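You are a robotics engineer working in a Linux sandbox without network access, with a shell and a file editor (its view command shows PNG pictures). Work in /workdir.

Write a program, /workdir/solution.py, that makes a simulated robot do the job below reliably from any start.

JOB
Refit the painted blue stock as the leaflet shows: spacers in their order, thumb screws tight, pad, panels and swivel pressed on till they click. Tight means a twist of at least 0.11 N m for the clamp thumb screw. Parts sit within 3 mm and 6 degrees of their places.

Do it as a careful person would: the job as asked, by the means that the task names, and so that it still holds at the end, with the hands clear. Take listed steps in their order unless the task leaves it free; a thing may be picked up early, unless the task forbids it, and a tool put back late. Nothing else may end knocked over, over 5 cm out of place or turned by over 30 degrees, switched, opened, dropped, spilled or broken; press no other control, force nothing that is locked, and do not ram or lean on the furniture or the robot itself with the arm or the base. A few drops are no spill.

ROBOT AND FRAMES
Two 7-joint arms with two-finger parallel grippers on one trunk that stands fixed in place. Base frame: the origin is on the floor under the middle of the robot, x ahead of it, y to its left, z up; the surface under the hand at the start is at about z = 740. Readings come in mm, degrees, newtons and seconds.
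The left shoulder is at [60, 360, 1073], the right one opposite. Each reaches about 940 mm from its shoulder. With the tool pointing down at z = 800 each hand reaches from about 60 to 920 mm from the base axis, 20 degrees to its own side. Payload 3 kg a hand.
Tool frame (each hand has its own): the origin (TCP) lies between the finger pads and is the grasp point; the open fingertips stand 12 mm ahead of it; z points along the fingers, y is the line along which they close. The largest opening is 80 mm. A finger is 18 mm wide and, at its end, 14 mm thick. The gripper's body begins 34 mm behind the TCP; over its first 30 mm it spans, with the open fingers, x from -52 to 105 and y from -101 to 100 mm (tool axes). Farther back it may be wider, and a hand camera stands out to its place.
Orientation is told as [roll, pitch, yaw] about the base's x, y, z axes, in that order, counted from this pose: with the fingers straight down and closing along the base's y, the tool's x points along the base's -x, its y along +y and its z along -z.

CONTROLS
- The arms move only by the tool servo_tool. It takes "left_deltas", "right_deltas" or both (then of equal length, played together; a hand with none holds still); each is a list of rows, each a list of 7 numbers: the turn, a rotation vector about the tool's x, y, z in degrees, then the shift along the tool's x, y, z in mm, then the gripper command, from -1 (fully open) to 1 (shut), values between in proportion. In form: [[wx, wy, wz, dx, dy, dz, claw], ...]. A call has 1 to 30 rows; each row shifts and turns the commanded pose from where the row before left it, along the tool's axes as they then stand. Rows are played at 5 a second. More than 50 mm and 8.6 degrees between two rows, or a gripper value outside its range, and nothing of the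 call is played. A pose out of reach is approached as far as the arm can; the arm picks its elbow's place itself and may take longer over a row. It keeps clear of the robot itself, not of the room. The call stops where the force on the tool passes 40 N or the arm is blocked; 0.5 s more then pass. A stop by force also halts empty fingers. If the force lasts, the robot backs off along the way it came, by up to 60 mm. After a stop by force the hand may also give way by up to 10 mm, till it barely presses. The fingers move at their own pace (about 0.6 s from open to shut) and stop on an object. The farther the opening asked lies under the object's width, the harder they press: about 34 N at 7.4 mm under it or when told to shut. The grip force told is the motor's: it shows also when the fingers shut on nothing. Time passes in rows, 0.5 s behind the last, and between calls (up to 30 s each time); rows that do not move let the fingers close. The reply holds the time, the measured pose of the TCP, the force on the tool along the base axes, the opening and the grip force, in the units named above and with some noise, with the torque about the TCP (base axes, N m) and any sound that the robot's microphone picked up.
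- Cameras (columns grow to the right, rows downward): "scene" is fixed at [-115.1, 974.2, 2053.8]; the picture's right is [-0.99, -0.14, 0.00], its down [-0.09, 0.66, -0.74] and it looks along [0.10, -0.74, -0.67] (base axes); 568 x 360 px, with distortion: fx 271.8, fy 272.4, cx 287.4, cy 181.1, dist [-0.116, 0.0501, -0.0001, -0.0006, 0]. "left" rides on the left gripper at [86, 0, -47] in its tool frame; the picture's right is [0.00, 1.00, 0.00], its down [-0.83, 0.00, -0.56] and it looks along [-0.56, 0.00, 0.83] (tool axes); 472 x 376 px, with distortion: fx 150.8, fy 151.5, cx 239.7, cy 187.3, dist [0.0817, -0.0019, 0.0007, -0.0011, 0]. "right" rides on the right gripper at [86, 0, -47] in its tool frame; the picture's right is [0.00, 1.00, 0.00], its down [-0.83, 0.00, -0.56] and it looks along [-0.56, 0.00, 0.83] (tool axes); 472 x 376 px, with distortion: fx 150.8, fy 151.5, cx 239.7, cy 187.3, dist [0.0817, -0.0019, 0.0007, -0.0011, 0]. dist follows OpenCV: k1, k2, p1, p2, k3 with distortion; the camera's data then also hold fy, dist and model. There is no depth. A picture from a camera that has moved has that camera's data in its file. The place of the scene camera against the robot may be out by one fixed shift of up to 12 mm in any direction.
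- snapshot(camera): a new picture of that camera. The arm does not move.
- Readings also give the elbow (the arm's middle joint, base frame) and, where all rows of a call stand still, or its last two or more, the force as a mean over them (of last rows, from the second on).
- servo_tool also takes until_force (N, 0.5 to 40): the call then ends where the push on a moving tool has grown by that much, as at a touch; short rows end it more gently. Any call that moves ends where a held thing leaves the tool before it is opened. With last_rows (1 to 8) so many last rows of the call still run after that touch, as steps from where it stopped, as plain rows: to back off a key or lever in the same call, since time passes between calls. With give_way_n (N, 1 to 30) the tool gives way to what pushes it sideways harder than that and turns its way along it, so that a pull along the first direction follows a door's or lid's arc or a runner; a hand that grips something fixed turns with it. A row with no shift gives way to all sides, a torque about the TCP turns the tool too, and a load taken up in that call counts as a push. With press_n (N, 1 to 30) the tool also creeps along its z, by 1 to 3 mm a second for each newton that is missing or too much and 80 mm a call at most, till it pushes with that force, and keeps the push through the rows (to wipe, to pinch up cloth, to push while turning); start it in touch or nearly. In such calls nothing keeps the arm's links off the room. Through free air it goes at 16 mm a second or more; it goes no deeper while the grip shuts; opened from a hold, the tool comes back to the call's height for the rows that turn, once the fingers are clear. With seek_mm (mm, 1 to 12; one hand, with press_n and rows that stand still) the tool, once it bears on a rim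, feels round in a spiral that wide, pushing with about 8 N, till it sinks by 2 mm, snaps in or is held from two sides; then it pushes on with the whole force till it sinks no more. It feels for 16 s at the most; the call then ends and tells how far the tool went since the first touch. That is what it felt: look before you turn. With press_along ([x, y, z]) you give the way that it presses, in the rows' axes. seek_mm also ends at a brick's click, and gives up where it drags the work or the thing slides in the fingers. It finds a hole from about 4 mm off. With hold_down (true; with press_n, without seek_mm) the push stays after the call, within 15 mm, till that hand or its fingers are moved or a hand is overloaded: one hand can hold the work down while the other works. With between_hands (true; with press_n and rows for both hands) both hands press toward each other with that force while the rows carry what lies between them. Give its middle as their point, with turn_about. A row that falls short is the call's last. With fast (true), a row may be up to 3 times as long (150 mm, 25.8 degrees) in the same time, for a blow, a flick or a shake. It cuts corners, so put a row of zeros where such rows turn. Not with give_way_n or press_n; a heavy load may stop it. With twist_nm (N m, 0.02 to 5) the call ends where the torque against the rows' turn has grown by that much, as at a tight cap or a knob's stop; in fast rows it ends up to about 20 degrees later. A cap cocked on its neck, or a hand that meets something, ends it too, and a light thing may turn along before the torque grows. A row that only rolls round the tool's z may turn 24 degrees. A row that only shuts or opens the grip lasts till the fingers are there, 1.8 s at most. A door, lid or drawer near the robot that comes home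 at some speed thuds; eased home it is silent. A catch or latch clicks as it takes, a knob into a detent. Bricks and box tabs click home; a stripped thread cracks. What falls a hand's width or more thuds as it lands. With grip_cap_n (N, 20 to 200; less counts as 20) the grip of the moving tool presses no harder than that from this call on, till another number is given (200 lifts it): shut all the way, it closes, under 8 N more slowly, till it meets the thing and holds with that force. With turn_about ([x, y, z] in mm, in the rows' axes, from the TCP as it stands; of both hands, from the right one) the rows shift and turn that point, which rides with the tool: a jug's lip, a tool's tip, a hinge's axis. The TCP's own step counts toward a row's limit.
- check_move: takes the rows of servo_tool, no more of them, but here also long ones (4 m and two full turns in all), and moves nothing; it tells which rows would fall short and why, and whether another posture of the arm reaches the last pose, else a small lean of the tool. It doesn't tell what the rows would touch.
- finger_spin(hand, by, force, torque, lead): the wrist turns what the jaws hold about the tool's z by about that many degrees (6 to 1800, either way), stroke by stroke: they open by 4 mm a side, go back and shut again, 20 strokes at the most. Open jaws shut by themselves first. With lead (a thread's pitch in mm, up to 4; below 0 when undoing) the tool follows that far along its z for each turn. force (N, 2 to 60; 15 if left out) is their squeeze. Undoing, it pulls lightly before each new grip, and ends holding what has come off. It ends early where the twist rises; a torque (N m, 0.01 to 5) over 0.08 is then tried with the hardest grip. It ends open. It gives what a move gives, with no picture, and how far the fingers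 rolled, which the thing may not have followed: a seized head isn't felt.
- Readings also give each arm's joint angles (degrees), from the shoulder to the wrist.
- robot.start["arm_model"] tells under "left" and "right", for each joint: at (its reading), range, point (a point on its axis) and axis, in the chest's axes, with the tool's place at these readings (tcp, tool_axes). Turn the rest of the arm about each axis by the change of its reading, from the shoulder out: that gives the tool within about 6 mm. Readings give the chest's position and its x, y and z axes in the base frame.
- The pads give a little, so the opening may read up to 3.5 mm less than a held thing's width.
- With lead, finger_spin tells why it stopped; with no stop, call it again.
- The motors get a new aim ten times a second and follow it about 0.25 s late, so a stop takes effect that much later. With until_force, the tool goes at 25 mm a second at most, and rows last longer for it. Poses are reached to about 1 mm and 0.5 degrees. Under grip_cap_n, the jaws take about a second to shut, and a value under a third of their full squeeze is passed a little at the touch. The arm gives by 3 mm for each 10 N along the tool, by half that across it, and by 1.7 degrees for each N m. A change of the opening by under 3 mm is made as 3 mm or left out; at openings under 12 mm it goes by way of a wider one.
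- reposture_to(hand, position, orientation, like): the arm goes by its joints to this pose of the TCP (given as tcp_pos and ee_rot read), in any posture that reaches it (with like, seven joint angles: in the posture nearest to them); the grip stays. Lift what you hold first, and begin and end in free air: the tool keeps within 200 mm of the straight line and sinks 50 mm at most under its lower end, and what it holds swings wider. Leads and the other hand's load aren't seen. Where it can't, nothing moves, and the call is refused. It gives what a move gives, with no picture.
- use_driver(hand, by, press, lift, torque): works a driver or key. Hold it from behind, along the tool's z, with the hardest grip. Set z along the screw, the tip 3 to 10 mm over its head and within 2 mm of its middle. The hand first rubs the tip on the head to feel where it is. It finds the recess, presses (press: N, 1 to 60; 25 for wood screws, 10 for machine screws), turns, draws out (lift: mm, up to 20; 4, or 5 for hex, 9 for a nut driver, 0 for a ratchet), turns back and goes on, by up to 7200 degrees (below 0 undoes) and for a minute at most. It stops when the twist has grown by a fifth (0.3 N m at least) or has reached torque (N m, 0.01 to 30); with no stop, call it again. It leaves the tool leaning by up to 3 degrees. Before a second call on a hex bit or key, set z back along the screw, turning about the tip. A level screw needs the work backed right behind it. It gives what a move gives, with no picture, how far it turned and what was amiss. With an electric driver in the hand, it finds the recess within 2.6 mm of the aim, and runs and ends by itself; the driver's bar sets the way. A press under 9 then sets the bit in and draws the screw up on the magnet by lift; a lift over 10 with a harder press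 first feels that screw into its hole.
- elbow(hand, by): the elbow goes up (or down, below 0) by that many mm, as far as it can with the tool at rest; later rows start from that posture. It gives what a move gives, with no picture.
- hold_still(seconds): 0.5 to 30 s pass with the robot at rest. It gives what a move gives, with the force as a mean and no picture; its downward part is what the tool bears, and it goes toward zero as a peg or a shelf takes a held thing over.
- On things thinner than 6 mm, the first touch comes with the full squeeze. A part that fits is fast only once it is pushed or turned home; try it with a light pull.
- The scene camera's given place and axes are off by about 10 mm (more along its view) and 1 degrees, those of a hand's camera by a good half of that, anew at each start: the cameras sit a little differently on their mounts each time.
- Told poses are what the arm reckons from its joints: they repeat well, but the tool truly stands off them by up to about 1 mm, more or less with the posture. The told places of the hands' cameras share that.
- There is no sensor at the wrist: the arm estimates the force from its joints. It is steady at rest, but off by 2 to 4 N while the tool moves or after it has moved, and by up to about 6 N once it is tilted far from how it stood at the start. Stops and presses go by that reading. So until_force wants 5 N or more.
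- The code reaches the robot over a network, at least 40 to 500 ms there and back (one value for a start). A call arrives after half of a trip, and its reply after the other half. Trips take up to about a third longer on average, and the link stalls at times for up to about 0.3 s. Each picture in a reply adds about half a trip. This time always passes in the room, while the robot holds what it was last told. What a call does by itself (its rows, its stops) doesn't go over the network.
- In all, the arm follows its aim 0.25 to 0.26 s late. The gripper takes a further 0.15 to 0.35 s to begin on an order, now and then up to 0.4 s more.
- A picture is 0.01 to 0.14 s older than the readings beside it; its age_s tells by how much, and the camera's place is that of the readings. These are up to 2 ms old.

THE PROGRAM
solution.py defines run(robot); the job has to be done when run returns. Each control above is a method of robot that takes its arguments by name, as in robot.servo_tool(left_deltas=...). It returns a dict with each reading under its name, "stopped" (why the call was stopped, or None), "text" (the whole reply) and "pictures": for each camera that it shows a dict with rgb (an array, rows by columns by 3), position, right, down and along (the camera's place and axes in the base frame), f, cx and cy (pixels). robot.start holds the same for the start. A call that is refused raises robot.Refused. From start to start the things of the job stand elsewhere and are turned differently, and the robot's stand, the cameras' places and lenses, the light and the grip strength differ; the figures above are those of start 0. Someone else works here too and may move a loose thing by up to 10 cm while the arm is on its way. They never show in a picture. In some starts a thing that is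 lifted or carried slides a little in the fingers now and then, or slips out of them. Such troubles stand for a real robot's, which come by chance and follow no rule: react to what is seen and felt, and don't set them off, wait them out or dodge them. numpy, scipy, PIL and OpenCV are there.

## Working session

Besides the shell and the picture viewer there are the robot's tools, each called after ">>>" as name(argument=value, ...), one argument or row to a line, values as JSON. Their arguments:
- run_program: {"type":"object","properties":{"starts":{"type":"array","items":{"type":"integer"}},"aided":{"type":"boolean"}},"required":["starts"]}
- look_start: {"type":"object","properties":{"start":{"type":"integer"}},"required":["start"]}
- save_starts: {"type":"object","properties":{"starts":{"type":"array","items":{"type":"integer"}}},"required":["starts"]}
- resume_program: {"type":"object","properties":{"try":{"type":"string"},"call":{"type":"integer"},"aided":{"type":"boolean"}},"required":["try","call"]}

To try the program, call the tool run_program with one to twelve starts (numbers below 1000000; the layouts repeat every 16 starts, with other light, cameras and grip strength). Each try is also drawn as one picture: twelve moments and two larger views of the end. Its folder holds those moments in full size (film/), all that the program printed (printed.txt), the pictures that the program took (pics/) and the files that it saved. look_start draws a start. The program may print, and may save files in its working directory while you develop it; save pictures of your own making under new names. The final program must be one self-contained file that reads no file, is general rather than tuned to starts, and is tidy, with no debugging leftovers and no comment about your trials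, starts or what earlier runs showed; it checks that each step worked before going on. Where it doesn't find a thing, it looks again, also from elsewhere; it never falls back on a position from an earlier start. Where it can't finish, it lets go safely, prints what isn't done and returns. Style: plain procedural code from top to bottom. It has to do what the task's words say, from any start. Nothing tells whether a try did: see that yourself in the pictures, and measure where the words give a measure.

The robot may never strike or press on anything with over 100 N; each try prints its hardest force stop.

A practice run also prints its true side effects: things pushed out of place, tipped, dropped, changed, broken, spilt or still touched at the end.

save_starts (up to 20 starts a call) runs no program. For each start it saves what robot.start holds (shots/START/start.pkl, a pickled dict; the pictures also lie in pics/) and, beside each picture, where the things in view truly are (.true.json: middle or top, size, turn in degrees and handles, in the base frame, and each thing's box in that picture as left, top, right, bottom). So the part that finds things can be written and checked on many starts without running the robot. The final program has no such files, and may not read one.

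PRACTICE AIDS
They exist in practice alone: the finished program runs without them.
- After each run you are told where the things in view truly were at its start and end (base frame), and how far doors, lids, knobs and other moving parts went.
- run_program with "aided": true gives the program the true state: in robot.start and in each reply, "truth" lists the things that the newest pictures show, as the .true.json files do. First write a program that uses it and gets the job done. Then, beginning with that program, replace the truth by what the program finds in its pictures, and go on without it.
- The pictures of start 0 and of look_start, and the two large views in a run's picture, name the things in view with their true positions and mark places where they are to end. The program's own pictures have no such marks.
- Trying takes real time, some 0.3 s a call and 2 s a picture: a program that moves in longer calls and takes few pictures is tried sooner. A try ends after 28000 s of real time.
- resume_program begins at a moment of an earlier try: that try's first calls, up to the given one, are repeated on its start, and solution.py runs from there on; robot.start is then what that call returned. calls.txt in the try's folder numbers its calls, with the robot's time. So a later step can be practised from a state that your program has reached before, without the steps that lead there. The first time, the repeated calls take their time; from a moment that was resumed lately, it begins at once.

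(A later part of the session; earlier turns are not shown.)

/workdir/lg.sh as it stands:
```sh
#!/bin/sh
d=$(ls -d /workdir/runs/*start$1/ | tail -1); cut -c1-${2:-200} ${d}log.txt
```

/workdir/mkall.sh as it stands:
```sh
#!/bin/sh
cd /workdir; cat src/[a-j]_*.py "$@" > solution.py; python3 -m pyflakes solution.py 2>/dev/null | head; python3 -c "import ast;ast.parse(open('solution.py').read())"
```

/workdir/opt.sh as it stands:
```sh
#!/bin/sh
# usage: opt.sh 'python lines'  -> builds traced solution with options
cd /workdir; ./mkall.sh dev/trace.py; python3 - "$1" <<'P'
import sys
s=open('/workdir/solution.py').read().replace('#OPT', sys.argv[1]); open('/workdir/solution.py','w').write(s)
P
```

```bash
cd /workdir; cat src/i_seat* src/j_run*; cat dev/trace.py
```

```text
# ---------------------------------------------------------------- seating parts

RISE = 13.6
FINGER_EDGE = vec(-9, 0, 12.5)
HOPS = sorted((1.5 * vec(a + b / 2, b * 0.866) for a in range(-3, 4) for b in range(-3, 4)), key=np.linalg.norm)[:19]


def on_the_stock(x, y, z):
    return chain(S["stock"], (vec(x, y, z), np.eye(3)))


def hop(hand, mouth, way, depth):
    """Tries the held part at offsets round the tool pose at its holes' mouths, until it slips in."""
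    first = S["stock"][1] @ (Y if abs(way @ S["stock"][1][:, 0]) > 0.7 else X)
    for a, b in HOPS:
        start = mouth[0] + a * first + b * np.cross(way, first) - 3.5 * way
        if settle(hand, start, mouth[1], guard=9, step=5):
            break
        feel(hand, (3.5 + depth) * way)
        check_grip(hand)
        if (tool(hand)[0] - mouth[0]) @ way > 3.2:
            return
        move(hand, start, step=3)
    raise Trouble("the %s did not find its holes" % S["held"][hand][0])


def level(hand, pose):
    """Stands the held part on the board under this pose, which sets it level and shows its height in the fingers."""
    stand = pose[0] - RISE * Z, pose[1]
    touch_down(hand, stand)
    press(hand, -Z, 12)
    now = chain(tool(hand), S["held"][hand][1])
    levelled = turn(heading(now[1][:, 0]) * Z)
    p = tool(hand)[0] + levelled @ now[1].T @ (now[0] - tool(hand)[0])
    S["held"][hand][1] = chain(inverse(tool(hand)), (vec(p[0], p[1], stand[0][2]), levelled))
    move(hand, tool(hand)[0], step=2)


def slide_in(hand, mouth, way, depth):
    """Slides the held part level onto its rods or into its holes, as far as the fingers allow, and lets go."""
    level(hand, (mouth[0] - 6 * way, mouth[1]))
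    hop(hand, holding_pose(hand, mouth), way, 8)
    feel(hand, depth * way, 7, 2.5)
    shift(hand, -0.5 * way)
    let_go(hand, 5.2, -2.2 * way)


def bring_spacer(hand, name):
    fetch(hand, name)
    slide_in(hand, on_the_stock(ROD_MIDDLE, ROD_TIPS - 4, 0), S["stock"][1][:, 1], 22)


def bring_cheek_rest(hand, name):
    fetch(hand, name)
    slide_in(hand, on_the_stock(COMB - 63.3, PARTS[name]["seat"][1], 0), S["stock"][1][:, 0], 35)


def bring_pad(hand, name):
    """The rods stand out less than a finger is thick, so both hands carry the pad onto them by its ends."""
    for _ in range(5):
        mouth = on_the_stock(ROD_MIDDLE, ROD_TIPS - 13, 0)
        x, y, _ = at(inverse(mouth), S["poses"][name][0])
        if abs(x) < 6 and y > -14 and np.linalg.norm(angle_of(mouth[1].T @ S["poses"][name][1])) < 12:
            pinch_on(name, mouth)
            park(other(hand))
        else:
            fetch(hand, name)
            level(hand, (mouth[0] - 8 * mouth[1][:, 1], mouth[1]))
            let_go(hand, 8.0)
        locate(hand, name)
        if on_stock(name, S["poses"][name]):
            return
    raise Trouble("the pad did not find the rods")


def pinch(pad):
    """Presses the shut fingers of both hands against the ends of the pad."""
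    square = S["stock"][1]
    across = square[:, 0]
    turns = square @ upright(0, 0, -12), square @ turn(25 * X) @ upright(0, 0, 4)
    ends = at(pad, [(-67.5, -2, -0.5), (67.5, -2, 2.5)]) - [turns[0] @ FINGER_EDGE, turns[1] @ vec(9, 0, 7)]
    lower("right", ends[1] + 4 * across, turns[1], 0)
    lower("left", ends[0] - 4 * across, turns[0], 0)
    for _ in range(5):
        misses = ends - both_places()
        shift_both(*(np.outer((2.9, -2.9), across) + 1.2 * (misses - np.outer(misses @ across, across))), 1.0)


def creep_both(way, limit, count, together):
    """Steps on with both hands until they feel a touch: either of them, or each for itself."""
    resting = both_forces() @ way
    for _ in range(count):
        free = both_forces() @ way > resting - limit
        if not (free.all() if together else free.any()):
            break
        shift_both(*np.outer(free, 1.5 * way), 1.0)


def pinch_on(name, mouth):
    across, way, _ = mouth[1].T
    stand = mouth[0] - 8 * way - RISE * Z
    pinch(S["poses"][name])
    ends = at(S["poses"][name], [-67.5 * X, 67.5 * X])
    settle_both(both_places() + np.outer((stand - ends) @ way, way), across)
    creep_both(-Z, 2.5, 14, False)
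    grips = both_places() - stand
    grips -= across * ((grips @ across).mean() + 0.4)
    for a, b in HOPS[:12]:
        settle_both(grips + mouth[0] - 3 * way + a * across + b * Z, across)
        creep_both(way, 4.0, 10, True)
        depths = (both_places() - grips - mouth[0]) @ way
        if depths.min() > 6:
            break
        grips += way * np.clip(depths.min() - 1, 0, 1.5)
        shift_both(-6 * way, -6 * way)
    else:
        settle_both(grips + stand + RISE * Z, across)
        settle_both(grips + stand, across)
    S["poses"][name] = (both_places() - grips).mean(0), mouth[1]
    shift_both(-16 * across - 2 * way, 16 * across - 2 * way, 2.0)
    for hand in HANDS:
        take_pose_as_aim(hand)
        shift(hand, 70 * Z - 10 * SIDE[hand] * across, step=15)


def drop_in(hand, name):
    """Puts a screw, a panel or the swivel into its holes in the top of the stock."""
    fetch(hand, name)
    maps, depth = margin_maps(name), 14.0 if PARTS[name]["kind"] == "screw" else 8.0
    for _ in range(2):
        grip_pose, points = inverse(S["held"][hand][1]), hand_points(opening(hand), opening(hand) + 12)
        ways = [pose for _, pose in deliveries(maps, hand, name, grip_pose, points) if reachable(hand, [pose])][:1]
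        if not ways:
            raise Trouble("the %s sits too askew in the fingers" % name)
        goal = chain(ways[0], S["held"][hand][1])
        travel(hand, *ways[0])
        shift(hand, 0.0, rest=1)
        look_in_hand(hand)
        if np.linalg.norm(angle_of(holding_pose(hand, goal)[1] @ ways[0][1].T)) < 4:
            break
    p, R = holding_pose(hand, goal)
    hop(hand, (p + depth * Z, R), -Z, 10)
    if name == "swivel":
        click_home(hand, name, -Z, (12, 18, 24, 30))
        move(hand, tool(hand)[0], step=2)
    let_go(hand)


def click_home(hand, name, way, forces):
    for newtons in forces:
        if S["clicks"]:
            break
        press(hand, way, newtons)
    if S["clicks"]:
        S["fast"].add(name)


def easy_turn(hand, p):
    """An upright tool rotation at this place that leaves the wrist in the middle of its range."""
    return upright(heading(from_shoulder(hand, (p, DOWN))) + SIDE[hand] * np.mean(WRIST_RANGE))


def reach_behind(hand, point, way, jaws=0):
    """Sets the edge of the fingers a little behind a point that is to be pushed along way."""
    R = turn(10 * np.cross(way, Z)) @ upright(heading(way))
    lower(hand, point - 8 * way - R @ FINGER_EDGE, R, jaws)


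def back_out(hand, way):
    move(hand, tool(hand)[0] - 10 * way, step=4)
    shift(hand, 50 * Z, step=15)


def push_plate(hand, name):
    way = S["stock"][1][:, 1]
    gap = (seat(name)[0] - S["poses"][name][0]) @ way
    reach_behind(hand, seat(name)[0] - (gap + PARTS[name]["thickness"] / 2 + 3) * way, way)
    feel(hand, (gap + 20) * way, 8, 2.5)
    if name in SPACERS:
        return back_out(hand, way)
    lower("left", at(S["stock"], vec(-6, 17.5, 38.5)), upright(), 0)
    feel("left", -12 * Z)
    press("left", -Z, 25, hold_down=True)
    click_home(hand, name, way, (16, 24, 30))
    back_out(hand, way)
    take_pose_as_aim("left")
    shift("left", 50 * Z, step=15)
    park("left")


def push_cheek_rest(hand, name):
    """Pushes with a finger behind each post, working up and down against a jam, and notes where it ends."""
    way = S["stock"][1][:, 0]
    gap = (seat(name)[0] - S["poses"][name][0]) @ way
    reach_behind(hand, seat(name)[0] - (gap + 17) * way - Z, way, 60)
    for rise in (2.5, -5, 5, -2.5):
        feel(hand, (gap + 20) * way, 8, 2.5)
        shift(hand, 3.5 * way + rise * Z, step=1.5)
        move(hand, tool(hand)[0] - way)
    feel(hand, (gap + 20) * way, 8, 2.5)
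    short = (seat(name)[0] - tool(hand)[0]) @ way - 26.7
    S["poses"][name] = seat(name)[0] - short * way, S["stock"][1]
    back_out(hand, way)


def press_on_top(hand, name):
    top = at(seat(name), vec(0, 0, PARTS[name]["points"][:, 2].max() + 12.5))
    lower(hand, top + 11 * Z, easy_turn(hand, top), 0)
    feel(hand, -16 * Z, 6)
    click_home(hand, name, -Z, (14, 22, 30))
    move(hand, top + 20 * Z, step=5)


def tighten(hand, name):
    p = seat(name)[0] + 8.5 * Z
    R = easy_turn(hand, p)
    lower(hand, p, R, 42)
    for _ in range(7):
        stopped = call("finger_spin", hand=hand, by=720, lead=1.0, force=15, torque=0.2)["stopped"]
        take_pose_as_aim(hand)
        if stopped:
            break
        settle(hand, p, R)
    if stopped and "torque" in stopped:
        S["fast"].add(name)
    shift(hand, 30 * Z, step=10)


# ---------------------------------------------------------------- the job

ORDER = (*SPACERS, "recoil pad", "cheek rest", *SCREWS, "rubber panel", "carbon panel", "swivel")


def bring(hand, name):
    kind = PARTS[name]["kind"]
    if name == "recoil pad":
        bring_pad(hand, name)
    else:
        {"plate": bring_spacer, "cheek": bring_cheek_rest}.get(kind, drop_in)(hand, name)


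def drive_home(hand, name):
    kind = PARTS[name]["kind"]
    if name not in S["fast"]:
        {"plate": push_plate, "cheek": push_cheek_rest, "screw": tighten}.get(kind, press_on_top)(hand, name)


def is_home(hand, name):
    """Looks whether a part sits in its seat; those that click or tighten must have done so.

    The blue cheek rest does not stand out against the blue stock, so it counts where it was felt.
    """
    felt = S["poses"][name]
    views = look_at_seat(hand, name)
    S["poses"][name] = felt if name == "cheek rest" else seat(name)
    if name != "cheek rest" and not measure(name, views):
        raise Trouble("the %s is not in its seat" % name)
    miss = np.abs(at(inverse(seat(name)), S["poses"][name][0])).max()
    return miss < 2.5 if name in (*SPACERS, "cheek rest") else miss < 4 and name in S["fast"]


def refit(name):
    """Tries to bring one part home. Returns whether it is."""
    S["clicks"] = 0
    if S["stale"] or name not in S["poses"]:
        survey()
    if name not in S["poses"]:
        raise Trouble("the %s is nowhere to be seen" % name)
    if not on_stock(name, S["poses"][name]):
        if PARTS[name]["kind"] in ("plate", "cheek"):
            clear_zone(COMB_ZONE if name == "cheek rest" else BUTT_ZONE, name)
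        hand = hand_for(name)
        park(other(hand))
        look_at_seat(hand, name)
        bring(hand, name)
    else:
        hand = hand_for(name)
        park(other(hand))
        look_at_seat(hand, name)
    drive_home(hand, name)
    return is_home(hand, name)


def prepare():
    find_stock()
    for hand in HANDS[::-1]:
        calibrate(hand)
    for name, shape in PARTS.items():
        if "home" in shape:
            S["poses"][name] = bench(vec(*shape["home"]), turn(90 * Z * (name == "swivel")))
    return True


def stand_clear():
    park("right")
    travel("left", bench(vec(10, -30, 1000))[0], upright(), 80)
    return True


def persist(job, *arguments, tries=6):
    """Runs a step until it reports success, clearing up after each mishap. Returns whether it did."""
    for _ in range(tries):
        try:
            if job(*arguments):
                return True
        except (Trouble, S["robot"].Refused) as trouble:
            print("trying again:", trouble)
            withdraw()
            S["stale"] = "slipped" not in str(trouble)
    return False


def run(robot):
    S.update(robot=robot, reply=robot.start, clicks=0, command={}, aim={}, jaws={}, held={}, poses={}, done=set(), fast=set(),
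             stale=True, mount={hand: np.zeros(6) for hand in HANDS}, white={hand: vec(136, 125, 110) for hand in HANDS})
    for hand in HANDS:
        S["jaws"][hand] = 80
        take_pose_as_aim(hand)
    if persist(prepare, tries=3):
        for name in ORDER:
            if not persist(refit, name):
                break
            S["done"].add(name)
        persist(stand_clear, tries=2)
    left = [name for name in ORDER if name not in S["done"]]
    print("not done: " + ", ".join(left) if left else "done")


import pickle, time, traceback
np.set_printoptions(suppress=True, precision=1, linewidth=220)
DBG = dict(n=0, truth=[], t0=time.time(), calls=0)
LOG = open('log.txt', 'a')
def log(*a):
    print('%4d %5.0f' % (DBG['calls'], S['reply']['time_s']), *a, file=LOG); LOG.flush()
KEY = {'white spacer': 'white butt', 'grey spacer': 'grey butt', 'orange spacer': 'orange butt', 'recoil pad': 'recoil', 'cheek rest': 'cheek', SCREWS[0]: 'screw', SCREWS[1]: 'screw', 'carbon panel': 'carbon', 'rubber panel': 'rubber', 'swivel': 'swivel'}
def true_of(key, near):
    T = [t for t in DBG['truth'] if key in t['name']]
    return min(T, key=lambda t: np.linalg.norm(t['centre'] - near)) if T else None
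def versus(name, pose):
    P = PARTS[name]['points']; c = at(pose, (P.min(0) + P.max(0)) / 2); t = true_of(KEY[name], c)
    s = 'at %s yaw %.1f tilt %.1f' % (on_bench(pose[0]), heading(pose[1][:, 0]), np.degrees(np.arccos(np.clip(pose[1][2, 2], -1, 1))))
    return s + (' | err %s true yaw %s tilt %s' % (c - t['centre'], t['yaw'], t['tilt']) if t else '')
class Counting:
    def __init__(s, r): s.r = r; s.start = r.start; s.Refused = r.Refused
    def __getattr__(s, n):
        def f(**k):
            DBG['calls'] += 1; r = getattr(s.r, n)(**k)
            if r.get('truth') is not None and n == 'snapshot':
                t = r['truth']; DBG['truth'] = t['things'] if isinstance(t, dict) else t
            if SPY and n == 'servo_tool' and SPY[0] <= DBG['calls'] <= SPY[1]:
                q = s.r.snapshot(camera=SPY[2]); t = q['truth']; t = t['things'] if isinstance(t, dict) else t
                log('        spy', on_bench(r[SPY[2] + '_tcp_pos']), r[SPY[2] + '_ee_rot'], r[SPY[2] + '_grip_width'], r[SPY[2] + '_ft_force'], [(x['name'][:6], on_bench(x['centre']), x['yaw'], x['tilt']) for x in t if any(k in x['name'] for k in SPY[3:])])
            if SPY and DBG['calls'] > SPY[1]: raise SystemExit
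            if n not in ('snapshot', 'check_move'):
                for l in r['text'].split('\n'):
                    if l.startswith(('heard', 'fingers rolled')): log('     ', l)
                if r['stopped'] and 'changed by' not in r['stopped']: log('      STOP', r['stopped'][:150])
            elif n == 'check_move' and not r['text'].startswith('every'): log('      unreachable', r['text'][r['text'].find('fall short') + 10:][:110].replace('\n', ' '))
            return r
        return f
def wrapf(fn, after=None, before=None):
    orig = globals()[fn]
    def f(*a, **k):
        if before: before(*a, **k)
        r = orig(*a, **k)
        if after: after(r, *a, **k)
        return r
    globals()[fn] = f
def state(): return {k: v for k, v in S.items() if k != 'robot'}
def snap_after(v, hand):
    DBG['n'] += 1; v['id'] = DBG['n']
def bf(r, name, guesses, views):
    near = np.linalg.norm(eye(views[0])[0] - r[0][0]) < 200 and len(views) <= 3
    if near or r[1] > 0.1: log('   fit' if near else '   far', name, 'score %.2f' % r[1], versus(name, r[0]), 'pics', [v.get('id') for v in views][:1])
    if near: pickle.dump(dict(name=name, guesses=guesses, views=[slim(v) for v in views], S=state(), result=r, truth=DBG['truth']), open('fit%03d.pkl' % views[0]['id'], 'wb'))
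def slim(v): return dict(v, maps={}, rgb=np.round(v['rgb']).astype(np.uint8))
def stock_after(r, *a):
    t = true_of('butt stock', S['stock'][0])
    log('   stock', on_bench(S['stock'][0]), 'yaw %.1f' % heading(S['stock'][1][:, 0]), ('err %s yaw %s' % (S['stock'][0] - t['centre'], t['yaw'] + 90)) if t else '')
def inhand_before(hand): DBG['h0'] = S['held'][hand][1]
def inhand_after(r, hand):
    name, held = S['held'][hand][:2]
    if PARTS[name]['kind'] == 'plate': return
    log('   inhand', name, 'shift', held[0] - DBG['h0'][0], 'turn', angle_of(held[1] @ DBG['h0'][1].T), 'w', opening(hand), versus(name, chain(tool(hand), held)), 'pic', DBG['n'])
    pickle.dump(dict(name=name, views=[slim(DBG['view'])], before=DBG['h0'], S=state(), result=held, truth=DBG['truth']), open('hand%03d.pkl' % DBG['n'], 'wb'))
def gdesc(g, pose): 
    R = chain(pose, g['pose'])[1]
    return 'cost %.1f lean %s yaw %.0f at %s cant %s' % (g['cost'], lean_and_yaw(R)[0][:2], lean_and_yaw(R)[1], g['pose'][0], g['cant'])
wrapf('snap', lambda v, h: (snap_after(v, h), DBG.update(view=v)))
wrapf('best_fit', bf)
wrapf('refit_stock', stock_after)
wrapf('calibrate', lambda r, h: (log('calibrated', h, S['mount'][h], S['white'][h]), stock_after(r)))
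wrapf('look_in_hand', inhand_after, inhand_before)
wrapf('spot_leaflet', lambda r, v: (log('   leaflet', on_bench(r[0][0]), '%.1f score %.2f' % (heading(r[0][1][:, 0]), r[1])), pickle.dump(dict(views=[slim(x) for x in v], S=state()), open('survey%03d.pkl' % DBG['n'], 'wb'))))
wrapf('pick', lambda r, h, n, g: log('   picked w', opening(h)), lambda h, n, g: log('  pick', h, n, gdesc(g, S['poses'][n])))
wrapf('carry', None, lambda h, n, g, p: log('  carry', n, 'to', on_bench(p[0]), 'yaw %.0f' % heading(p[1][:, 1])))
wrapf('feel', lambda r, h, by, *a, **k: log('     feel', h, by, 'went %.1f' % r, 'at', on_bench(tool(h)[0]), 'F', force(h), 'stop' if S['reply']['stopped'] else ''))
wrapf('press', lambda r, h, w, n, **k: log('     press', h, n, 'at', on_bench(tool(h)[0]), 'F', force(h)))
wrapf('creep_both', lambda r, l, rr, *a: log('     creep', l, 'L', on_bench(tool('left')[0]), force('left'), 'R', on_bench(tool('right')[0]), force('right')))
wrapf('pinch', lambda r, p: log('     pinched L', on_bench(tool('left')[0]), force('left'), 'R', on_bench(tool('right')[0]), force('right')))
wrapf('forget_missing', lambda r, v, n: r and log('   MISSING', [x for x in n if x not in S['poses']]))
def checkpoint(name):
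    DBG['tries'] = DBG.get('tries', []) + [name]
    if DBG['tries'].count(name) > MAXTRY: raise SystemExit
    log('PART', name, 'real %.0f' % (time.time() - DBG['t0']))
    pickle.dump(state(), open('state%04d.pkl' % DBG['calls'], 'wb'))
wrapf('refit', lambda r, n: log('  home' if r else '  NOT HOME', n), checkpoint)
wrapf('withdraw', None, lambda: log('TROUBLE', traceback.format_exc().strip().split('\n')[-1], [f.name for f in traceback.extract_tb(__import__('sys').exc_info()[2])][1:]))
wrapf('survey', None, lambda: log('  survey'))
_run = run
RESUME = None
SPY = EXP = None
MAXTRY = 4
def spy(hand, *keys):
    q = S['robot'].snapshot(camera=hand); r = S['reply']
    log('        spy', [(x['name'][:6], on_bench(x['centre']).tolist().__repr__() and np.round(on_bench(x['centre']), 1).tolist(), x['yaw'], x['tilt']) for x in DBG['truth'] if any(k in x['name'] for k in keys)])
#OPT
def run(robot):
    global prepare, ORDER, RESUME
    if isinstance(RESUME, list):
        RESUME = ['/workdir/runs/%s.pkl' % r for r in RESUME]
        RESUME = min(RESUME, key=lambda f: abs((lambda d: d.get('S', d))(pickle.load(open(f, 'rb')))['reply']['time_s'] - robot.start['time_s']))
    if RESUME:
        st = pickle.load(open(RESUME, 'rb')); DBG['calls'] = int(RESUME[-8:-4]) if 'state' in RESUME else 0
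        if 'S' in st:
            st['S']['poses'][st['name']] = st['result'][0]; st = st['S']
        if EXP:
            S.update(st, robot=Counting(robot)); return EXP()
        def prepare():
            S.update(st); S.setdefault('stale', False); return True
        ORDER = [n for n in ORDER if n not in st['done']]
        if 'left_tcp_pos' not in robot.start: robot.start.update(st['reply'])
    _run(Counting(robot))
    log('END real %.0f' % (time.time() - DBG['t0']))
    S['robot'].snapshot(camera='left'); st = true_of('butt stock', S['stock'][0])
    if st:
        for n in ORDER:
            P = PARTS[n]['points']; R = turn((st['yaw'] + 90) * Z); want = np.array(st['centre']) + R @ (vec(*PARTS[n]['seat']) + (P.min(0) + P.max(0)) / 2)
            t = true_of(KEY[n], want)
            if t: log('FINAL', n, t['centre'] - want, 'yaw', t['yaw'] - st['yaw'], 'tilt', t['tilt'])
```

```bash
cd /workdir; cat src/c_vision*; ./lg.sh 1 220
```

```text
# ---------------------------------------------------------------- pictures and silhouette fitting

def view_of(picture, camera, **more):
    """Bundles a picture with what is needed to project into it."""
    u, _, vt = np.linalg.svd(np.array([picture["right"], picture["down"], picture["along"]], float).T)
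    return dict(camera=camera, told=(np.array(picture["position"], float), u @ vt), maps={},
                rgb=cv2.GaussianBlur(np.asarray(picture["rgb"], np.float32), (0, 0), 0.6), dist=picture["dist"],
                f=vec(picture["f"], picture["fy"]), middle=vec(picture["cx"], picture["cy"]), **more)


def snap(hand):
    picture = S["robot"].snapshot(camera=hand)["pictures"][hand]
    return view_of(picture, hand, tool=tool(hand), jaws=opening(hand))


def eye(view, change=0.0):
    """Pose of the camera with the correction of its mount."""
    mount = S["mount"][view["camera"]] + change
    return chain(view["told"], (mount[:3], turn(mount[3:])))


def pixels(view, local):
    """Pixel places of points given in the camera's axes."""
    flat = local[..., :2] / np.maximum(local[..., 2:], 1.0)
    x, y = flat[..., 0], flat[..., 1]
    k1, k2, p1, p2 = view["dist"][:4]
    r2 = np.minimum(x * x + y * y, 6.0)
    gain = 1 + k1 * r2 + k2 * r2 * r2
    bent = [x * gain + 2 * p1 * x * y + p2 * (r2 + 2 * x * x), y * gain + p1 * (r2 + 2 * y * y) + 2 * p2 * x * y]
    return np.stack(bent, -1) * view["f"] + view["middle"]


def project(view, points):
    return pixels(view, at(inverse(eye(view)), points))


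def sample(image, uv, outside=0.0):
    uv = np.clip(uv, -50, 2000).astype(np.float32).reshape(-1, uv.shape[-2], 2)
    return cv2.remap(image, uv, None, cv2.INTER_LINEAR, borderValue=outside)


def tint(view, mixes):
    """One-channel picture in which a thing of this colour is bright."""
    if mixes not in view["maps"]:
        colours, table = view["rgb"] / S["white"][view["camera"]], np.array(mixes)
        view["maps"][mixes] = (colours @ table[:, :3].T + table[:, 3]).min(2).astype(np.float32)
    return view["maps"][mixes]


def along_edges(view, corners, seen_from, spacing=3.0):
    """Evenly spaced points on a closed polygon, with the edge that each lies on."""
    following = np.roll(corners, -1, 0)
    uv = np.clip(pixels(view, at(seen_from, corners)), -300, 800)
    ends = np.concatenate([[0], np.cumsum(np.linalg.norm(np.roll(uv, -1, 0) - uv, axis=1))])
    steps = np.linspace(0, ends[-1], max(8, int(ends[-1] / spacing)), endpoint=False)
    edge = np.clip(np.searchsorted(ends, steps, "right") - 1, 0, len(corners) - 1)
    share = (steps - ends[edge]) / np.maximum(np.diff(ends)[edge], 1e-9)
    way = following[edge] - corners[edge]
    return corners[edge] + share[:, None] * way, way


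def hull_of(view, piece, seen_from):
    """Points on the silhouette of a convex piece, with their edge directions."""
    local = at(seen_from, piece)
    flat = local[:, :2] / np.maximum(local[:, 2:], 1.0)
    order = cv2.convexHull(flat.astype(np.float32), returnPoints=False)[:, 0]
    return along_edges(view, piece[order], seen_from)


def paint(view, mask, pieces, pose):
    seen_from = chain(inverse(eye(view)), pose)
    for piece in pieces:
        if at(seen_from, piece)[:, 2].max() > 5:
            uv = pixels(view, at(seen_from, hull_of(view, piece, seen_from)[0]))
            cv2.fillPoly(mask, [np.round(np.clip(uv, -3000, 3000) * 8).astype(np.int32)], 1, shift=3)
    return mask


def covered(view, things=()):
    """Mask of what the hand's own fingers and the given (shape, pose) pairs hide."""
    if "fingers" not in view["maps"]:
        mask = np.zeros(view["rgb"].shape[:2], np.uint8)
        if "tool" in view:
            paint(view, mask, finger_pieces(view["jaws"]), view["tool"])
            mask[GRIPPER_ROW:] = 1
        view["maps"]["fingers"] = mask
    mask = view["maps"]["fingers"].copy()
    for shape, pose in things:
        paint(view, mask, shape["pieces"], pose)
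    return cv2.dilate(mask, np.ones((5, 5), np.uint8))


def contour(view, shape, pose, hidden):
    """Visible silhouette points in the shape's axes, their pixels and their outward normals."""
    seen_from = chain(inverse(eye(view)), pose)
    own = np.zeros_like(hidden)
    if "outline" in shape:
        points, ways = along_edges(view, shape["outline"], seen_from)
        sight = points - inverse(seen_from)[0]
        sight /= np.linalg.norm(sight, axis=1, keepdims=True)
        facing_away = (np.cross(Z, ways) * sight).sum(1) / np.linalg.norm(ways, axis=1) > 0.03
        points, ways = points[facing_away], ways[facing_away]
    else:
        points, ways = map(np.concatenate, zip(*(hull_of(view, piece, seen_from) for piece in shape["pieces"])))
        paint(view, own, shape["pieces"], pose)
    local = at(seen_from, points)
    uv = pixels(view, local)
    tangent = pixels(view, at(seen_from, points + 0.01 * ways)) - uv
    normal = tangent[:, ::-1] * vec(1, -1) / np.maximum(np.linalg.norm(tangent, axis=1, keepdims=True), 1e-9)
    if not len(uv):
        return points, uv, normal
    free = (sample(hidden, uv + 2 * normal, 1)[0] + sample(hidden, uv - 2 * normal, 1)[0] == 0) & (local[:, 2] > 15)
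    free &= sample(own, uv + 2 * normal)[0] == 0
    return points[free], uv[free], normal[free]


def find_edges(image, uv, normal, reach):
    """Offset and strength of the steepest fall of brightness along each normal."""
    steps = np.arange(-math.ceil(2 * reach) - 3, math.ceil(2 * reach) + 4) * 0.5
    line = uv[:, None] + steps[:, None] * normal[:, None]
    side = normal[:, None, ::-1] * vec(1, -1)
    profile = sum(sample(image, line + k * side, np.nan) for k in (-1, 0, 1)) / 3
    fall = np.nan_to_num(profile[:, :-4] - profile[:, 4:])
    steps, inner = steps[3:-3], fall[:, 1:-1]
    peak = (inner >= fall[:, :-2]) & (inner > fall[:, 2:])
    best = np.argmax(inner * peak * np.exp(-0.5 * (steps / reach) ** 2), axis=1)
    rows = np.arange(len(uv))
    before, top, after = (fall[rows, best + k] for k in range(3))
    fine = 0.25 * (before - after) / np.minimum(before - 2 * top + after, -1e-6)
    return steps[best] + np.clip(fine, -0.5, 0.5), np.maximum(top, 0) * peak[rows, best]


def nudged(pose, change):
    return pose[0] + change[:3], turn(change[3:6]) @ pose[1]


def fit(shape, pose, views, masks, play, reaches=(6, 4, 2.5, 1.5, 1.5), mount_play=0.0):
    """Moves a shape until its silhouette lies on the edges in the views.

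    play holds the expected errors of the pose (shift, then turn, along the base axes); with
    mount_play the camera's mount is corrected as well. Returns the pose and the share of the
    silhouette that found an edge.
    """
    play = np.concatenate([play, [0.3], mount_play * vec(1, 1, 1, 0.12, 0.12, 0.12)])
    loose = np.flatnonzero(play)
    total, support = np.zeros(13), 0.0
    for reach in reaches:
        slopes, misses, weights = [], [], []
        for view, mask in zip(views, masks):
            points, uv, normal = contour(view, shape, pose, mask)
            if len(points) < 4:
                continue
            offset, strength = find_edges(tint(view, shape["tint"]), uv, normal, reach)
            local = at(inverse(eye(view)), at(pose, points))
            slope = np.stack([((pixels(view, local + 0.05 * axis) - uv) * normal).sum(1) for axis in (X, Y, Z)], 1) / 0.05
            world = slope @ eye(view)[1].T
            slopes.append(np.hstack([world, np.radians(np.cross(points @ pose[1].T, world)), np.ones((len(uv), 1)),
                                     -slope, np.radians(np.cross(slope, local))]))
            misses.append(offset - total[6])
            weights.append(np.clip(strength / shape["contrast"], 0, 1) ** 2)
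        if not slopes:
            return pose, 0.0
        slopes, misses, weights = np.vstack(slopes)[:, loose], np.concatenate(misses), np.concatenate(weights)
        change = np.zeros(13)
        for scale in (reach, reach / 2, reach / 4, reach / 4):
            trust = weights / (1 + ((misses - slopes @ change[loose]) / scale) ** 2)
            normal_matrix = slopes.T @ (slopes * trust[:, None]) + np.diag(play[loose] ** -2.0)
            change[loose] = np.linalg.solve(normal_matrix, slopes.T @ (trust * misses) - total[loose] / play[loose] ** 2)
        pose, total = nudged(pose, change), total + change
        if mount_play:
            S["mount"][views[0]["camera"]] = S["mount"][views[0]["camera"]] + change[7:]
        support = np.mean(np.sqrt(weights) * np.exp(-0.5 * ((misses - slopes @ change[loose]) / 0.7) ** 2))
    return pose, support
  25    24 calibrated right [-2.5  2.4 11.3  0.1  0.1 -0.3] [125.1 116.3 106.6]
  25    24    stock [  0.   0. 784.] yaw -0.1 err [-1.1  0.1 -1. ] yaw 0.0
  54    58 calibrated left [-0.1  3.6 10.6 -0.8  0.3  0.1] [123.6 116.3 106.3]
  54    58    stock [  0.    0.  784.6] yaw -0.1 err [ 0.8  1.1 -0.4] yaw 0.0
  54    58 PART white spacer real 25
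  54    58   survey
  83    87    leaflet [138. -60.   0.] -0.1 score 0.62
  83    87    far cheek rest score 0.58 at [-145.  -217.6  770. ] yaw -129.8 tilt 0.3 | err [-1.2  1.  -0.9] true yaw 140.0 tilt 0 pics [14]
  83    87    far carbon panel score 0.64 at [ 60.9 310.  763. ] yaw -88.8 tilt 2.9 | err [ 1.3  0.9 -0.4] true yaw -179.0 tilt 0 pics [14]
  83    87    far carbon panel score 0.19 at [-107.1  137.7  765.1] yaw 72.8 tilt 9.2 | err [-167.  -170.9    1.7] true yaw -179.0 tilt 0 pics [14]
  83    87    far carbon panel score 0.12 at [114.7 311.9 760.3] yaw -89.0 tilt 16.0 | err [55.1  2.6 -3.1] true yaw -179.0 tilt 0 pics [14]
  83    87    far carbon panel score 0.16 at [-10.9 307.  764.5] yaw -86.8 tilt 1.6 | err [-70.5  -1.9   1.1] true yaw -179.0 tilt 0 pics [14]
  83    87    far rubber panel score 0.77 at [-132.3  145.9  759. ] yaw -21.4 tilt 1.7 | err [ 0.8  0.3 -0.9] true yaw 69.0 tilt 0 pics [14]
  83    87    far first thumb screw score 0.48 at [-109.9  -69.   764.1] yaw 58.0 tilt 88.5 | err [ 0.5  0.4 -1.3] true yaw -51.0 tilt 90 pics [14]
  83    87    far first thumb screw score 0.32 at [-228.1   56.5  753.8] yaw 100.0 tilt 65.5 | err [-1.   0.2 -0.4] true yaw -129.0 tilt 67 pics [14]
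  83    87    far first thumb screw score 0.17 at [148.  114.1 757.1] yaw -17.7 tilt 95.7 | err [263.5 192.1  -6.7] true yaw -51.0 tilt 90 pics [14]
  83    87    far second thumb screw score 0.32 at [-228.1   56.5  753.8] yaw 100.0 tilt 65.5 | err [-1.   0.2 -0.4] true yaw -129.0 tilt 67 pics [14]
  83    87    far second thumb screw score 0.17 at [148.  114.1 757.1] yaw -17.7 tilt 95.7 | err [263.5 192.1  -6.7] true yaw -51.0 tilt 90 pics [14]
  83    87    far second thumb screw score 0.32 at [-238.  -311.5  759.2] yaw 176.2 tilt 116.5 | err [-146.9 -231.9   -0.3] true yaw -51.0 tilt 90 pics [14]
  97   112    fit cheek rest score 0.54 at [-142.8 -217.7  769.6] yaw -129.7 tilt 0.8 | err [ 1.1  0.9 -1. ] true yaw 140.0 tilt 0 pics [21]
  98   112   carry cheek rest to [-160.   20.  771.] yaw 90
  98   112   pick left cheek rest cost 2.7 lean [-0.6  0.6] yaw 140 at [0.8 0.  4. ] cant 0
 105   127    picked w 30.7
 109   134    inhand cheek rest shift [-0.9  0.5 -0.4] turn [ 0.2  0.1 -0.2] w 30.7 at [-158.8   18.5  823.3] yaw -0.1 tilt 0.2 | err [ 0.5 -0.3 -0.7] true yaw -90.0 tilt 0 pic 25
 111   139      feel left [ -0.  -0. -14.] went 8.4 at [-159.5   20.9  774.2] F [ 1.5 -1.  -1.5] stop
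 127   156    stock [ -2.1  -0.6 784.3] yaw -0.0 err [-1.2 -0.5 -0.7] yaw 0.0
 127   156    MISSING ['first thumb screw']
 127   156 TROUBLE <run_path>.Trouble: a part has been moved ['f', 'refit', 'look_at_seat']
 129   158 PART white spacer real 92
 129   158   survey
 158   182    leaflet [138. -60.   0.] -0.1 score 0.62
 158   182    far first thumb screw score 0.44 at [-111.9  -70.6  763.1] yaw 76.2 tilt 88.4 | err [-0.5 -0.1 -3.2] true yaw -141.0 tilt 90 pics [29]
 158   182    far first thumb screw score 0.16 at [152.3 120.8 757.3] yaw 170.7 tilt 57.9 | err [266.  196.3 -15.3] true yaw -141.0 tilt 90 pics [29]
 158   182    far first thumb screw score 0.15 at [-245.1 -123.2  752.4] yaw -152.9 tilt 98.9 | err [-153.8  -42.2  -11.6] true yaw -141.0 tilt 90 pics [29]
 172   197    stock [ -2.1  -0.7 784.3] yaw -0.0 err [-1.2 -0.7 -0.7] yaw 0.0
 184   207    fit white spacer score 0.29 at [   7.8 -405.9  771.2] yaw -0.1 tilt 4.7 | err [-1.1  1.2  0.2] true yaw 0.0 tilt 90 pics [39]
 185   207   pick right white spacer cost 10.0 lean [ 4.7 -0.1] yaw -0 at [ 0.  0. 20.] cant 0
 190   214    picked w 7.4
 194   222      feel right [ -0.  -0. -14.] went 6.6 at [   0.5 -215.2  791.3] F [ 0.1  0.2 -0.5] stop
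 195   223      press right 12 at [   0.6 -215.1  791.2] F [-2.1 -2.3 11.9]
 202   231      feel right [ 0.  11.5  0. ] went 10.6 at [  -0.4 -202.7  804.5] F [ 0.  -0.3 -0.8] 
 203   234      feel right [ 0.  22.   0.1] went 18.4 at [   0.3 -184.3  804.8] F [ 0.2 -1.9 -0.3] stop
 215   252      feel right [ 0.  31.9  0.1] went 25.7 at [  -0.1 -184.5  794.1] F [ 0.2 -0.8 -0.7] stop
 229   265    stock [ -2.2   0.9 784.6] yaw -0.0 err [-1.3 -0.1 -0.4] yaw 0.0
 229   265    fit white spacer score 0.66 at [  -0.3 -170.6  782.5] yaw -0.1 tilt 1.1 | err [-0.8 -0.6 -1.5] true yaw 0.0 tilt 90 pics [43]
 229   265   home white spacer
 229   265 PART grey spacer real 143
 241   273    stock [ -1.8   1.2 784.3] yaw -0.0 err [-1.   0.3 -0.7] yaw 0.0
 253   280    fit grey spacer score 0.53 at [   7.8 -302.9  771.3] yaw -0.1 tilt 3.0 | err [-0.9 -0.8  0.3] true yaw 0.0 tilt 90 pics [49]
 254   280   pick right grey spacer cost 10.0 lean [-3.  -0.1] yaw -0 at [ 0.  0. 20.] cant 0
 259   287    picked w 6.7
 264   294 TROUBLE <run_path>.Trouble: something is in the way of the grey spacer ['f', 'refit', 'bring', 'bring_spacer', 'slide_in', 'level', 'touch_down']
 269   301      feel right [ -0.  -0. -70.] went 0.0 at [   7.3 -301.8  811.8] F [ 1.5 -0.9 -0.2] stop
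 272   306 PART grey spacer real 164
 272   306   survey
 301   331    leaflet [138. -60.   0.] -0.1 score 0.62
 315   346    stock [ -2.1   1.  784.7] yaw -0.0 err [-1.2  0.  -0.3] yaw 0.0
 327   357    fit grey spacer score 0.08 at [   4.2 -306.6  796. ] yaw -0.1 tilt 9.0 | err [ -4.6 -23.5  32. ] true yaw 0.0 tilt 24 pics [63]
 327   357    far grey spacer score 0.18 at [ 143.5 -200.9  762.9] yaw -86.7 tilt 3.4 | err [135.   81.9  -1.1] true yaw 0.0 tilt 24 pics [63]
 327   357    fit grey spacer score 0.08 at [   5.6 -295.9  760.9] yaw -0.0 tilt 1.2 | err [ -3.1 -12.8  -3.1] true yaw 0.0 tilt 24 pics [63]
 327   357    fit grey spacer score 0.24 at [  17.3 -291.9  775.1] yaw -0.0 tilt 3.3 | err [ 8.6 -8.9 11.1] true yaw 0.0 tilt 24 pics [63]
 327   357    fit grey spacer score 0.04 at [  11.6 -268.7  770.1] yaw -0.4 tilt 3.1 | err [ 3.  14.3  6.1] true yaw 0.0 tilt 24 pics [63]
 339   366    fit grey spacer score 0.23 at [  19.6 -289.9  771.2] yaw -0.1 tilt 5.6 | err [10.9 -6.9  7.2] true yaw 0.0 tilt 24 pics [66]
 340   366   pick right grey spacer cost 10.0 lean [-5.6  0.1] yaw -0 at [ 0.  0. 20.] cant 0
 345   373 TROUBLE <run_path>.Trouble: the grey spacer was not gripped well ['f', 'refit', 'bring', 'bring_spacer', 'fetch', 'f', 'pick']
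 347   376 PART grey spacer real 192
 347   376   survey
 376   403    leaflet [138. -60.   0.] -0.1 score 0.62
 390   417    stock [ -1.7   1.  784.3] yaw 0.0 err [-0.9  0.1 -0.7] yaw 0.0
 402   427    fit grey spacer score 0.25 at [  19.7 -289.9  770.8] yaw -0.0 tilt 6.0 | err [11.1 -6.9  6.8] true yaw 0.0 tilt 24 pics [80]
 403   427   pick right grey spacer cost 10.0 lean [-6.   0.3] yaw -0 at [ 0.  0. 20.] cant 0
 411   437 TROUBLE <run_path>.Trouble: the grey spacer was not gripped well ['f', 'refit', 'bring', 'bring_spacer', 'fetch', 'f', 'pick']
 413   440 PART grey spacer real 221
 413   440   survey
 442   465    leaflet [138. -60.   0.] -0.1 score 0.62
 456   480    stock [ -1.8   1.2 784.2] yaw 0.0 err [-0.9  0.3 -0.8] yaw 0.0
 468   488    fit grey spacer score 0.24 at [  20.2 -289.7  770.5] yaw -0.0 tilt 6.0 | err [11.5 -6.7  6.5] true yaw 0.0 tilt 24 pics [94]
 469   488   pick right grey spacer cost 10.0 lean [-6.   0.2] yaw -0 at [ 0.  0. 20.] cant 0
 478   499 TROUBLE <run_path>.Trouble: the grey spacer was not gripped well ['f', 'refit', 'bring', 'bring_spacer', 'fetch', 'f', 'pick']
```

```bash
cd /workdir; d=runs/045_start1; ls $d | head -50; sed -n 1,3p $d/calls.txt | cut -c1-300; grep -n "" $d/calls.txt | sed -n 215,240p | cut -c1-260; ls $d/pics | sed -n 1,5p
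```

```text
calls.txt
film
film.png
fit021.pkl
fit039.pkl
fit043.pkl
fit049.pkl
fit063.pkl
fit066.pkl
fit080.pkl
fit094.pkl
hand025.pkl
log.txt
pics
printed.txt
solution.py
state0054.pkl
state0129.pkl
state0229.pkl
state0272.pkl
state0347.pkl
state0413.pkl
survey020.pkl
survey035.pkl
survey059.pkl
survey076.pkl
survey090.pkl
1 2.3 s servo_tool
2 2.5 s check_move
3 4.7 s servo_tool
215:215 251.9 s servo_tool
216:216 253.2 s servo_tool
217:217 254.6 s servo_tool
218:218 255.1 s check_move
219:219 258.2 s servo_tool
220:220 259.3 s servo_tool
221:221 259.4 s snapshot
222:222 259.6 s check_move
223:223 260.7 s servo_tool
224:224 261.8 s servo_tool
225:225 262.0 s snapshot
226:226 262.2 s check_move
227:227 263.6 s servo_tool
228:228 264.6 s servo_tool
229:229 264.8 s snapshot
230:230 265.6 s check_move
231:231 266.4 s servo_tool
232:232 267.5 s servo_tool
233:233 267.7 s snapshot
234:234 267.9 s check_move
235:235 269.0 s servo_tool
236:236 270.1 s servo_tool
237:237 270.2 s snapshot
238:238 270.4 s check_move
239:239 271.5 s servo_tool
240:240 272.6 s servo_tool
000_left.json
000_left.png
000_right.json
000_right.png
000_scene.json
```

```bash
cd /workdir; ./opt.sh "RESUME='/workdir/runs/045_start1/state0229.pkl'; SPY=(255,272,'right','grey butt')"
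```

```text
(no output)
```

>>> resume_program(
  try="045_start1",
  call=229,
  aided=true,
)

```text
start 1: the program ran to its end; ended at 310 s after 61 calls; force stops 0; side effects: painted spacer white is still touched; painted spacer grey is still touched; picture: runs/046_start1/film.png
truly, at the start (base frame, mm): white butt spacer middle [585.0, -214.0, 771.0], turned 0.0 degrees; grey butt spacer middle [585.0, -109.0, 771.0], turned 0.0 degrees; orange butt spacer middle [585.0, -162.0, 771.0], turned 0.0 degrees; blue cheek rest middle [417.0, -44.0, 771.0], turned 140.0 degrees; black recoil pad middle [585.0, -268.0, 771.0], turned 0.0 degrees; clamp thumb screw middle [358.0, 242.0, 749.0], turned -129.0 degrees; clamp thumb screw middle [474.0, 114.0, 765.0], turned -51.0 degrees; carbon side panel middle [637.0, 502.0, 764.0], turned -179.0 degrees; rubber grip panel middle [444.0, 339.0, 762.0], turned 69.0 degrees; push button swivel middle [419.0, 395.0, 784.0], turned 0.0 degrees; blue butt stock middle [576.0, 192.0, 785.0], turned -90.0 degrees; stock leaflet middle [813.0, 136.0, 873.0], turned -89.0 degrees; beige work board middle [530.0, 120.0, 764.0], turned -90.0 degrees; wooden rod handle middle [810.0, 595.0, 811.0], turned -90.0 degrees
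truly, at the end (base frame, mm): white butt spacer middle [577.0, 23.0, 784.0], turned 0.0 degrees; grey butt spacer middle [578.0, 1.0, 785.0], turned 0.0 degrees; orange butt spacer middle [585.0, -162.0, 771.0], turned 0.0 degrees; blue cheek rest middle [441.0, 213.0, 771.0], turned -90.0 degrees; black recoil pad middle [585.0, -268.0, 771.0], turned 0.0 degrees; clamp thumb screw middle [358.0, 242.0, 749.0], turned -129.0 degrees; clamp thumb screw middle [473.0, 113.0, 766.0], turned -141.0 degrees; carbon side panel middle [637.0, 502.0, 764.0], turned -179.0 degrees; rubber grip panel middle [444.0, 339.0, 762.0], turned 69.0 degrees; push button swivel middle [419.0, 395.0, 784.0], turned 0.0 degrees; beige work board middle [530.0, 120.0, 764.0], turned -90.0 degrees; blue butt stock middle [576.0, 194.0, 785.0], turned -90.0 degrees; stock leaflet middle [813.0, 136.0, 873.0], turned -89.0 degrees; brass rod guide middle [665.0, 645.0, 767.0], turned -90.0 degrees; patch tin middle [665.0, 740.0, 767.0], turned -90.0 degrees; wooden rod handle middle [810.0, 595.0, 811.0], turned -90.0 degrees
```

```bash
cd /workdir; ./lg.sh 1 220
```

```text
 229   265 PART grey spacer real 98
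 241   272    stock [ -1.7   1.2 784.2] yaw -0.0 err [-0.9  0.3 -0.8] yaw 0.0
 253   280    fit grey spacer score 0.52 at [   7.7 -302.9  771.1] yaw -0.2 tilt 3.3 | err [-1.  -0.9  0.1] true yaw 0.0 tilt 90 pics [4]
 254   280   pick right grey spacer cost 10.0 lean [-3.3 -0.1] yaw -0 at [ 0.  0. 20.] cant 0
 255   280         spy [   7.8 -301.7  818.9] [-3.2, -0.2, -0.5] 26.6 [1.1, -1.5, -0.3] [('grey b', array([   8.7, -302. ,  771. ]), 0.0, 90)]
 257   282         spy [   7.9 -301.5  791. ] [-3.1, -0.1, -0.4] 26.6 [0.0, -0.2, 1.0] [('grey b', array([   8.7, -302. ,  771. ]), 0.0, 90)]
 258   285         spy [   8.  -301.2  791.2] [-3.1, 0.3, -0.3] 7.4 [-0.2, 0.7, 1.0] [('grey b', array([   8.7, -302. ,  772. ]), 0.0, 89)]
 259   286         spy [   7.8 -301.6  803.3] [-3.2, 0.4, -0.4] 7.0 [0.6, 0.3, -1.7] [('grey b', array([   8.7, -302. ,  775. ]), 0.0, 91)]
 259   288    picked w 7.0
 260   288         spy [   7.6 -301.9  842.7] [-3.2, 0.4, -0.4] 7.0 [-0.7, 0.7, -0.3] [('grey b', array([   8.7, -302. ,  815. ]), 0.0, 91)]
 261   289         spy [  -0.1 -213.3  842.5] [-0.2, -0.5, 0.5] 7.0 [0.6, 0.0, -1.0] [('grey b', array([   1.5, -212.1,  815. ]), 1.0, 94)]
 262   291         spy [   0.1 -212.8  799.5] [0.2, -0.3, 0.1] 7.0 [-1.2, -0.2, 5.4] [('grey b', array([   0.5, -212.1,  772. ]), 0.0, 93)]
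 263   294         spy [   0.4 -212.9  799.5] [0.4, -0.3, -0.3] 6.7 [-2.5, 0.5, 8.9] [('grey b', array([   1.5, -212.1,  772. ]), 0.0, 92)]
 264   295         spy [   0.7 -213.   799.7] [0.2, -0.3, 0.3] 6.7 [-2.7, 1.3, 11.5] [('grey b', array([   1.5, -213.1,  772. ]), 0.0, 92)]
 265   296         spy [   0.7 -213.4  799.7] [0.5, -0.2, 0.0] 6.7 [-1.5, 2.3, 14.6] [('grey b', array([   1.5, -213.1,  772. ]), 0.0, 92)]
 266   297         spy [   0.8 -213.5  799.7] [0.5, -0.2, -0.1] 6.7 [-1.9, 2.1, 16.6] [('grey b', array([   1.5, -213.1,  772. ]), 0.0, 92)]
 267   298         spy [   0.8 -213.   799.5] [0.5, -0.2, 0.0] 6.7 [0.8, -0.7, 1.0] [('grey b', array([   1.5, -213.1,  772. ]), 0.0, 91)]
 267   299      feel right [ -0.  -0. -14.] went -1.8 at [   0.8 -213.   799.5] F [ 0.8 -0.7  1. ] stop
 268   299         spy [   1.  -212.5  799.4] [0.5, -0.3, 0.0] 6.7 [-4.2, -2.0, 12.6] [('grey b', array([   1.5, -213.1,  771. ]), 0.0, 90)]
 268   301      press right 12 at [   1.  -212.5  799.4] F [-4.2 -2.  12.6]
 269   301         spy [   1.3 -213.5  799.2] [0.5, -0.3, 0.0] 6.7 [-0.6, -0.3, 0.1] [('grey b', array([   2.5, -214.1,  771. ]), 0.0, 90)]
 270   302         spy [   0.5 -212.   812.3] [0.9, -0.3, -0.1] 6.7 [-0.2, -0.8, -2.6] [('grey b', array([   1.5, -212.1,  784. ]), 0.0, 90)]
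 271   304         spy [   0.3 -211.7  813.3] [0.9, -0.3, -0.1] 6.7 [-0.3, -0.9, -2.5] [('grey b', array([   1.5, -212.1,  785. ]), 0.0, 90)]
 272   305         spy [  -0.1 -200.   813.1] [0.9, -0.3, 0.0] 6.7 [-0.1, 0.0, -0.7] [('grey b', array([   0.5, -200.1,  785. ]), 0.0, 90)]
 272   307      feel right [ 0.  11.5  0. ] went 11.4 at [  -0.1 -200.   813.1] F [-0.1  0.  -0.7] 
```

```bash
cd /workdir; grep -v "  far " runs/045_start2/log.txt | cut -c1-200 | awk '$1>560' | head -90
```

```text
 562   778    stock [  3.8   1.3 784.6] yaw 0.3 err [ 0.2 -0.2 -0.4] yaw 0.0
 562   778    MISSING ['second thumb screw']
 562   778 TROUBLE <run_path>.Trouble: a part has been moved ['f', 'refit', 'look_at_seat']
 564   780 PART first thumb screw real 434
 564   780   survey
 594   815    leaflet [206.  44.   0.] 1.7 score 0.57
 607   832    stock [  4.    1.7 783.9] yaw 0.3 err [ 0.5  0.2 -1.1] yaw 0.0
 619   845    fit first thumb screw score 0.43 at [-156.    60.   766.1] yaw 134.4 tilt 89.4 | err [ 1.1  1.2 -0. ] true yaw -30.0 tilt 90 pics [97]
 620   845   carry first thumb screw to [-160.    45.   766.5] yaw 90
 620   845   pick left first thumb screw cost 4.0 lean [ 0.5 -0.3] yaw -120 at [4. 0. 0.] cant 0
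 630   878    picked w 25.2
 633   884    inhand first thumb screw shift [ 0.   0.1 -0.1] turn [ 0.   0.1 -0.1] w 25.2 at [-160.    45.7  827.5] yaw 0.2 tilt 66.7 | err [-0.2  0.7  1.6] true yaw 32.0 tilt 67 pic 101
 637   892      feel left [ -0.  -0. -14.] went 6.8 at [-158.8   44.6  771.3] F [ 1.9 -0.6 -0.4] stop
 652   908    fit first thumb screw score 0.36 at [-159.7   45.3  766.4] yaw 158.4 tilt 68.5 | err [0.2 0.3 0.8] true yaw 34.0 tilt 67 pics [102]
 653   908   pick left first thumb screw cost 3.2 lean [  0.1 -53.5] yaw -180 at [0.5 0.  1.9] cant 0
 663   931    picked w 25.4
 678   942    inhand first thumb screw shift [-0.   0.3 -0.4] turn [-0.2 -0.3  0.1] w 25.4 at [-21.4 -34.2 846.5] yaw 60.5 tilt 0.3 | err [1.2 0.3 1. ] true yaw 75.0 tilt 1 pic 106
 680   946      feel left [ -0.   -0.  -13.5] went 9.6 at [-22.3 -33.6 828.7] F [1.7 1.  0.6] stop
 689   959       fingers rolled: 720.0
 695  1008       fingers rolled: 720.0
 697  1069       fingers rolled: 720.0
 703  1117       fingers rolled: 2.0
 703  1117       STOP the twist at the wrist rose to the torque asked for
 716  1153    stock [  2.9   0.9 784.5] yaw -0.2 err [ 0.4  0.4 -0.5] yaw -1.0
 716  1153    fit first thumb screw score 0.44 at [-23.4 -33.9 821. ] yaw -1.3 tilt 6.9 | err [ 1.9 -0.7  0.5] true yaw 61.0 tilt 0 pics [107]
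 716  1153   home first thumb screw
 716  1153 PART second thumb screw real 645
 728  1164    stock [  2.4   1.1 784.6] yaw -0.2 err [-0.1  0.6 -0.4] yaw -1.0
 742  1181    fit second thumb screw score 0.32 at [181.9 117.3 753.8] yaw -170.3 tilt 88.4 | err [ 0.3 -0.1 -0.5] true yaw -177.0 tilt 90 pics [113]
 742  1181 TROUBLE <run_path>.Trouble: the second thumb screw cannot be gripped for its seat ['f', 'refit', 'bring', 'drop_in', 'fetch']
 744  1214 PART second thumb screw real 698
 744  1214   survey
 773  1246    leaflet [206.  44.   0.] 1.7 score 0.60
 786  1262    stock [  1.9   0.5 785.3] yaw -0.2 err [-0.7  0.   0.3] yaw -1.0
 800  1277    fit second thumb screw score 0.32 at [182.  117.4 753.5] yaw 173.5 tilt 89.2 | err [ 0.4  0.  -0.7] true yaw -177.0 tilt 90 pics [126]
 800  1277 TROUBLE <run_path>.Trouble: the second thumb screw cannot be gripped for its seat ['f', 'refit', 'bring', 'drop_in', 'fetch']
 802  1310 PART second thumb screw real 774
 802  1310   survey
 832  1344    leaflet [206.  44.   0.] 1.7 score 0.60
 845  1361    stock [  2.7   0.1 785.9] yaw -0.2 err [ 0.2 -0.4  0.9] yaw -1.0
 860  1376    fit second thumb screw score 0.31 at [182.7 117.1 754.9] yaw -10.7 tilt 88.6 | err [ 1.1 -0.3  0.6] true yaw -177.0 tilt 90 pics [139]
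 860  1376 TROUBLE <run_path>.Trouble: the second thumb screw cannot be gripped for its seat ['f', 'refit', 'bring', 'drop_in', 'fetch']
 862  1406 PART second thumb screw real 835
 862  1406   survey
 891  1437    leaflet [210.  44.   0.] 1.7 score 0.57
 904  1453    stock [  2.6  -0.  785.9] yaw -0.1 err [ 0.1 -0.5  0.9] yaw -1.0
 918  1469    fit second thumb screw score 0.28 at [182.7 116.9 755. ] yaw -2.1 tilt 89.3 | err [ 1.  -0.4  0.8] true yaw -177.0 tilt 90 pics [152]
 918  1469 TROUBLE <run_path>.Trouble: the second thumb screw cannot be gripped for its seat ['f', 'refit', 'bring', 'drop_in', 'fetch']
```

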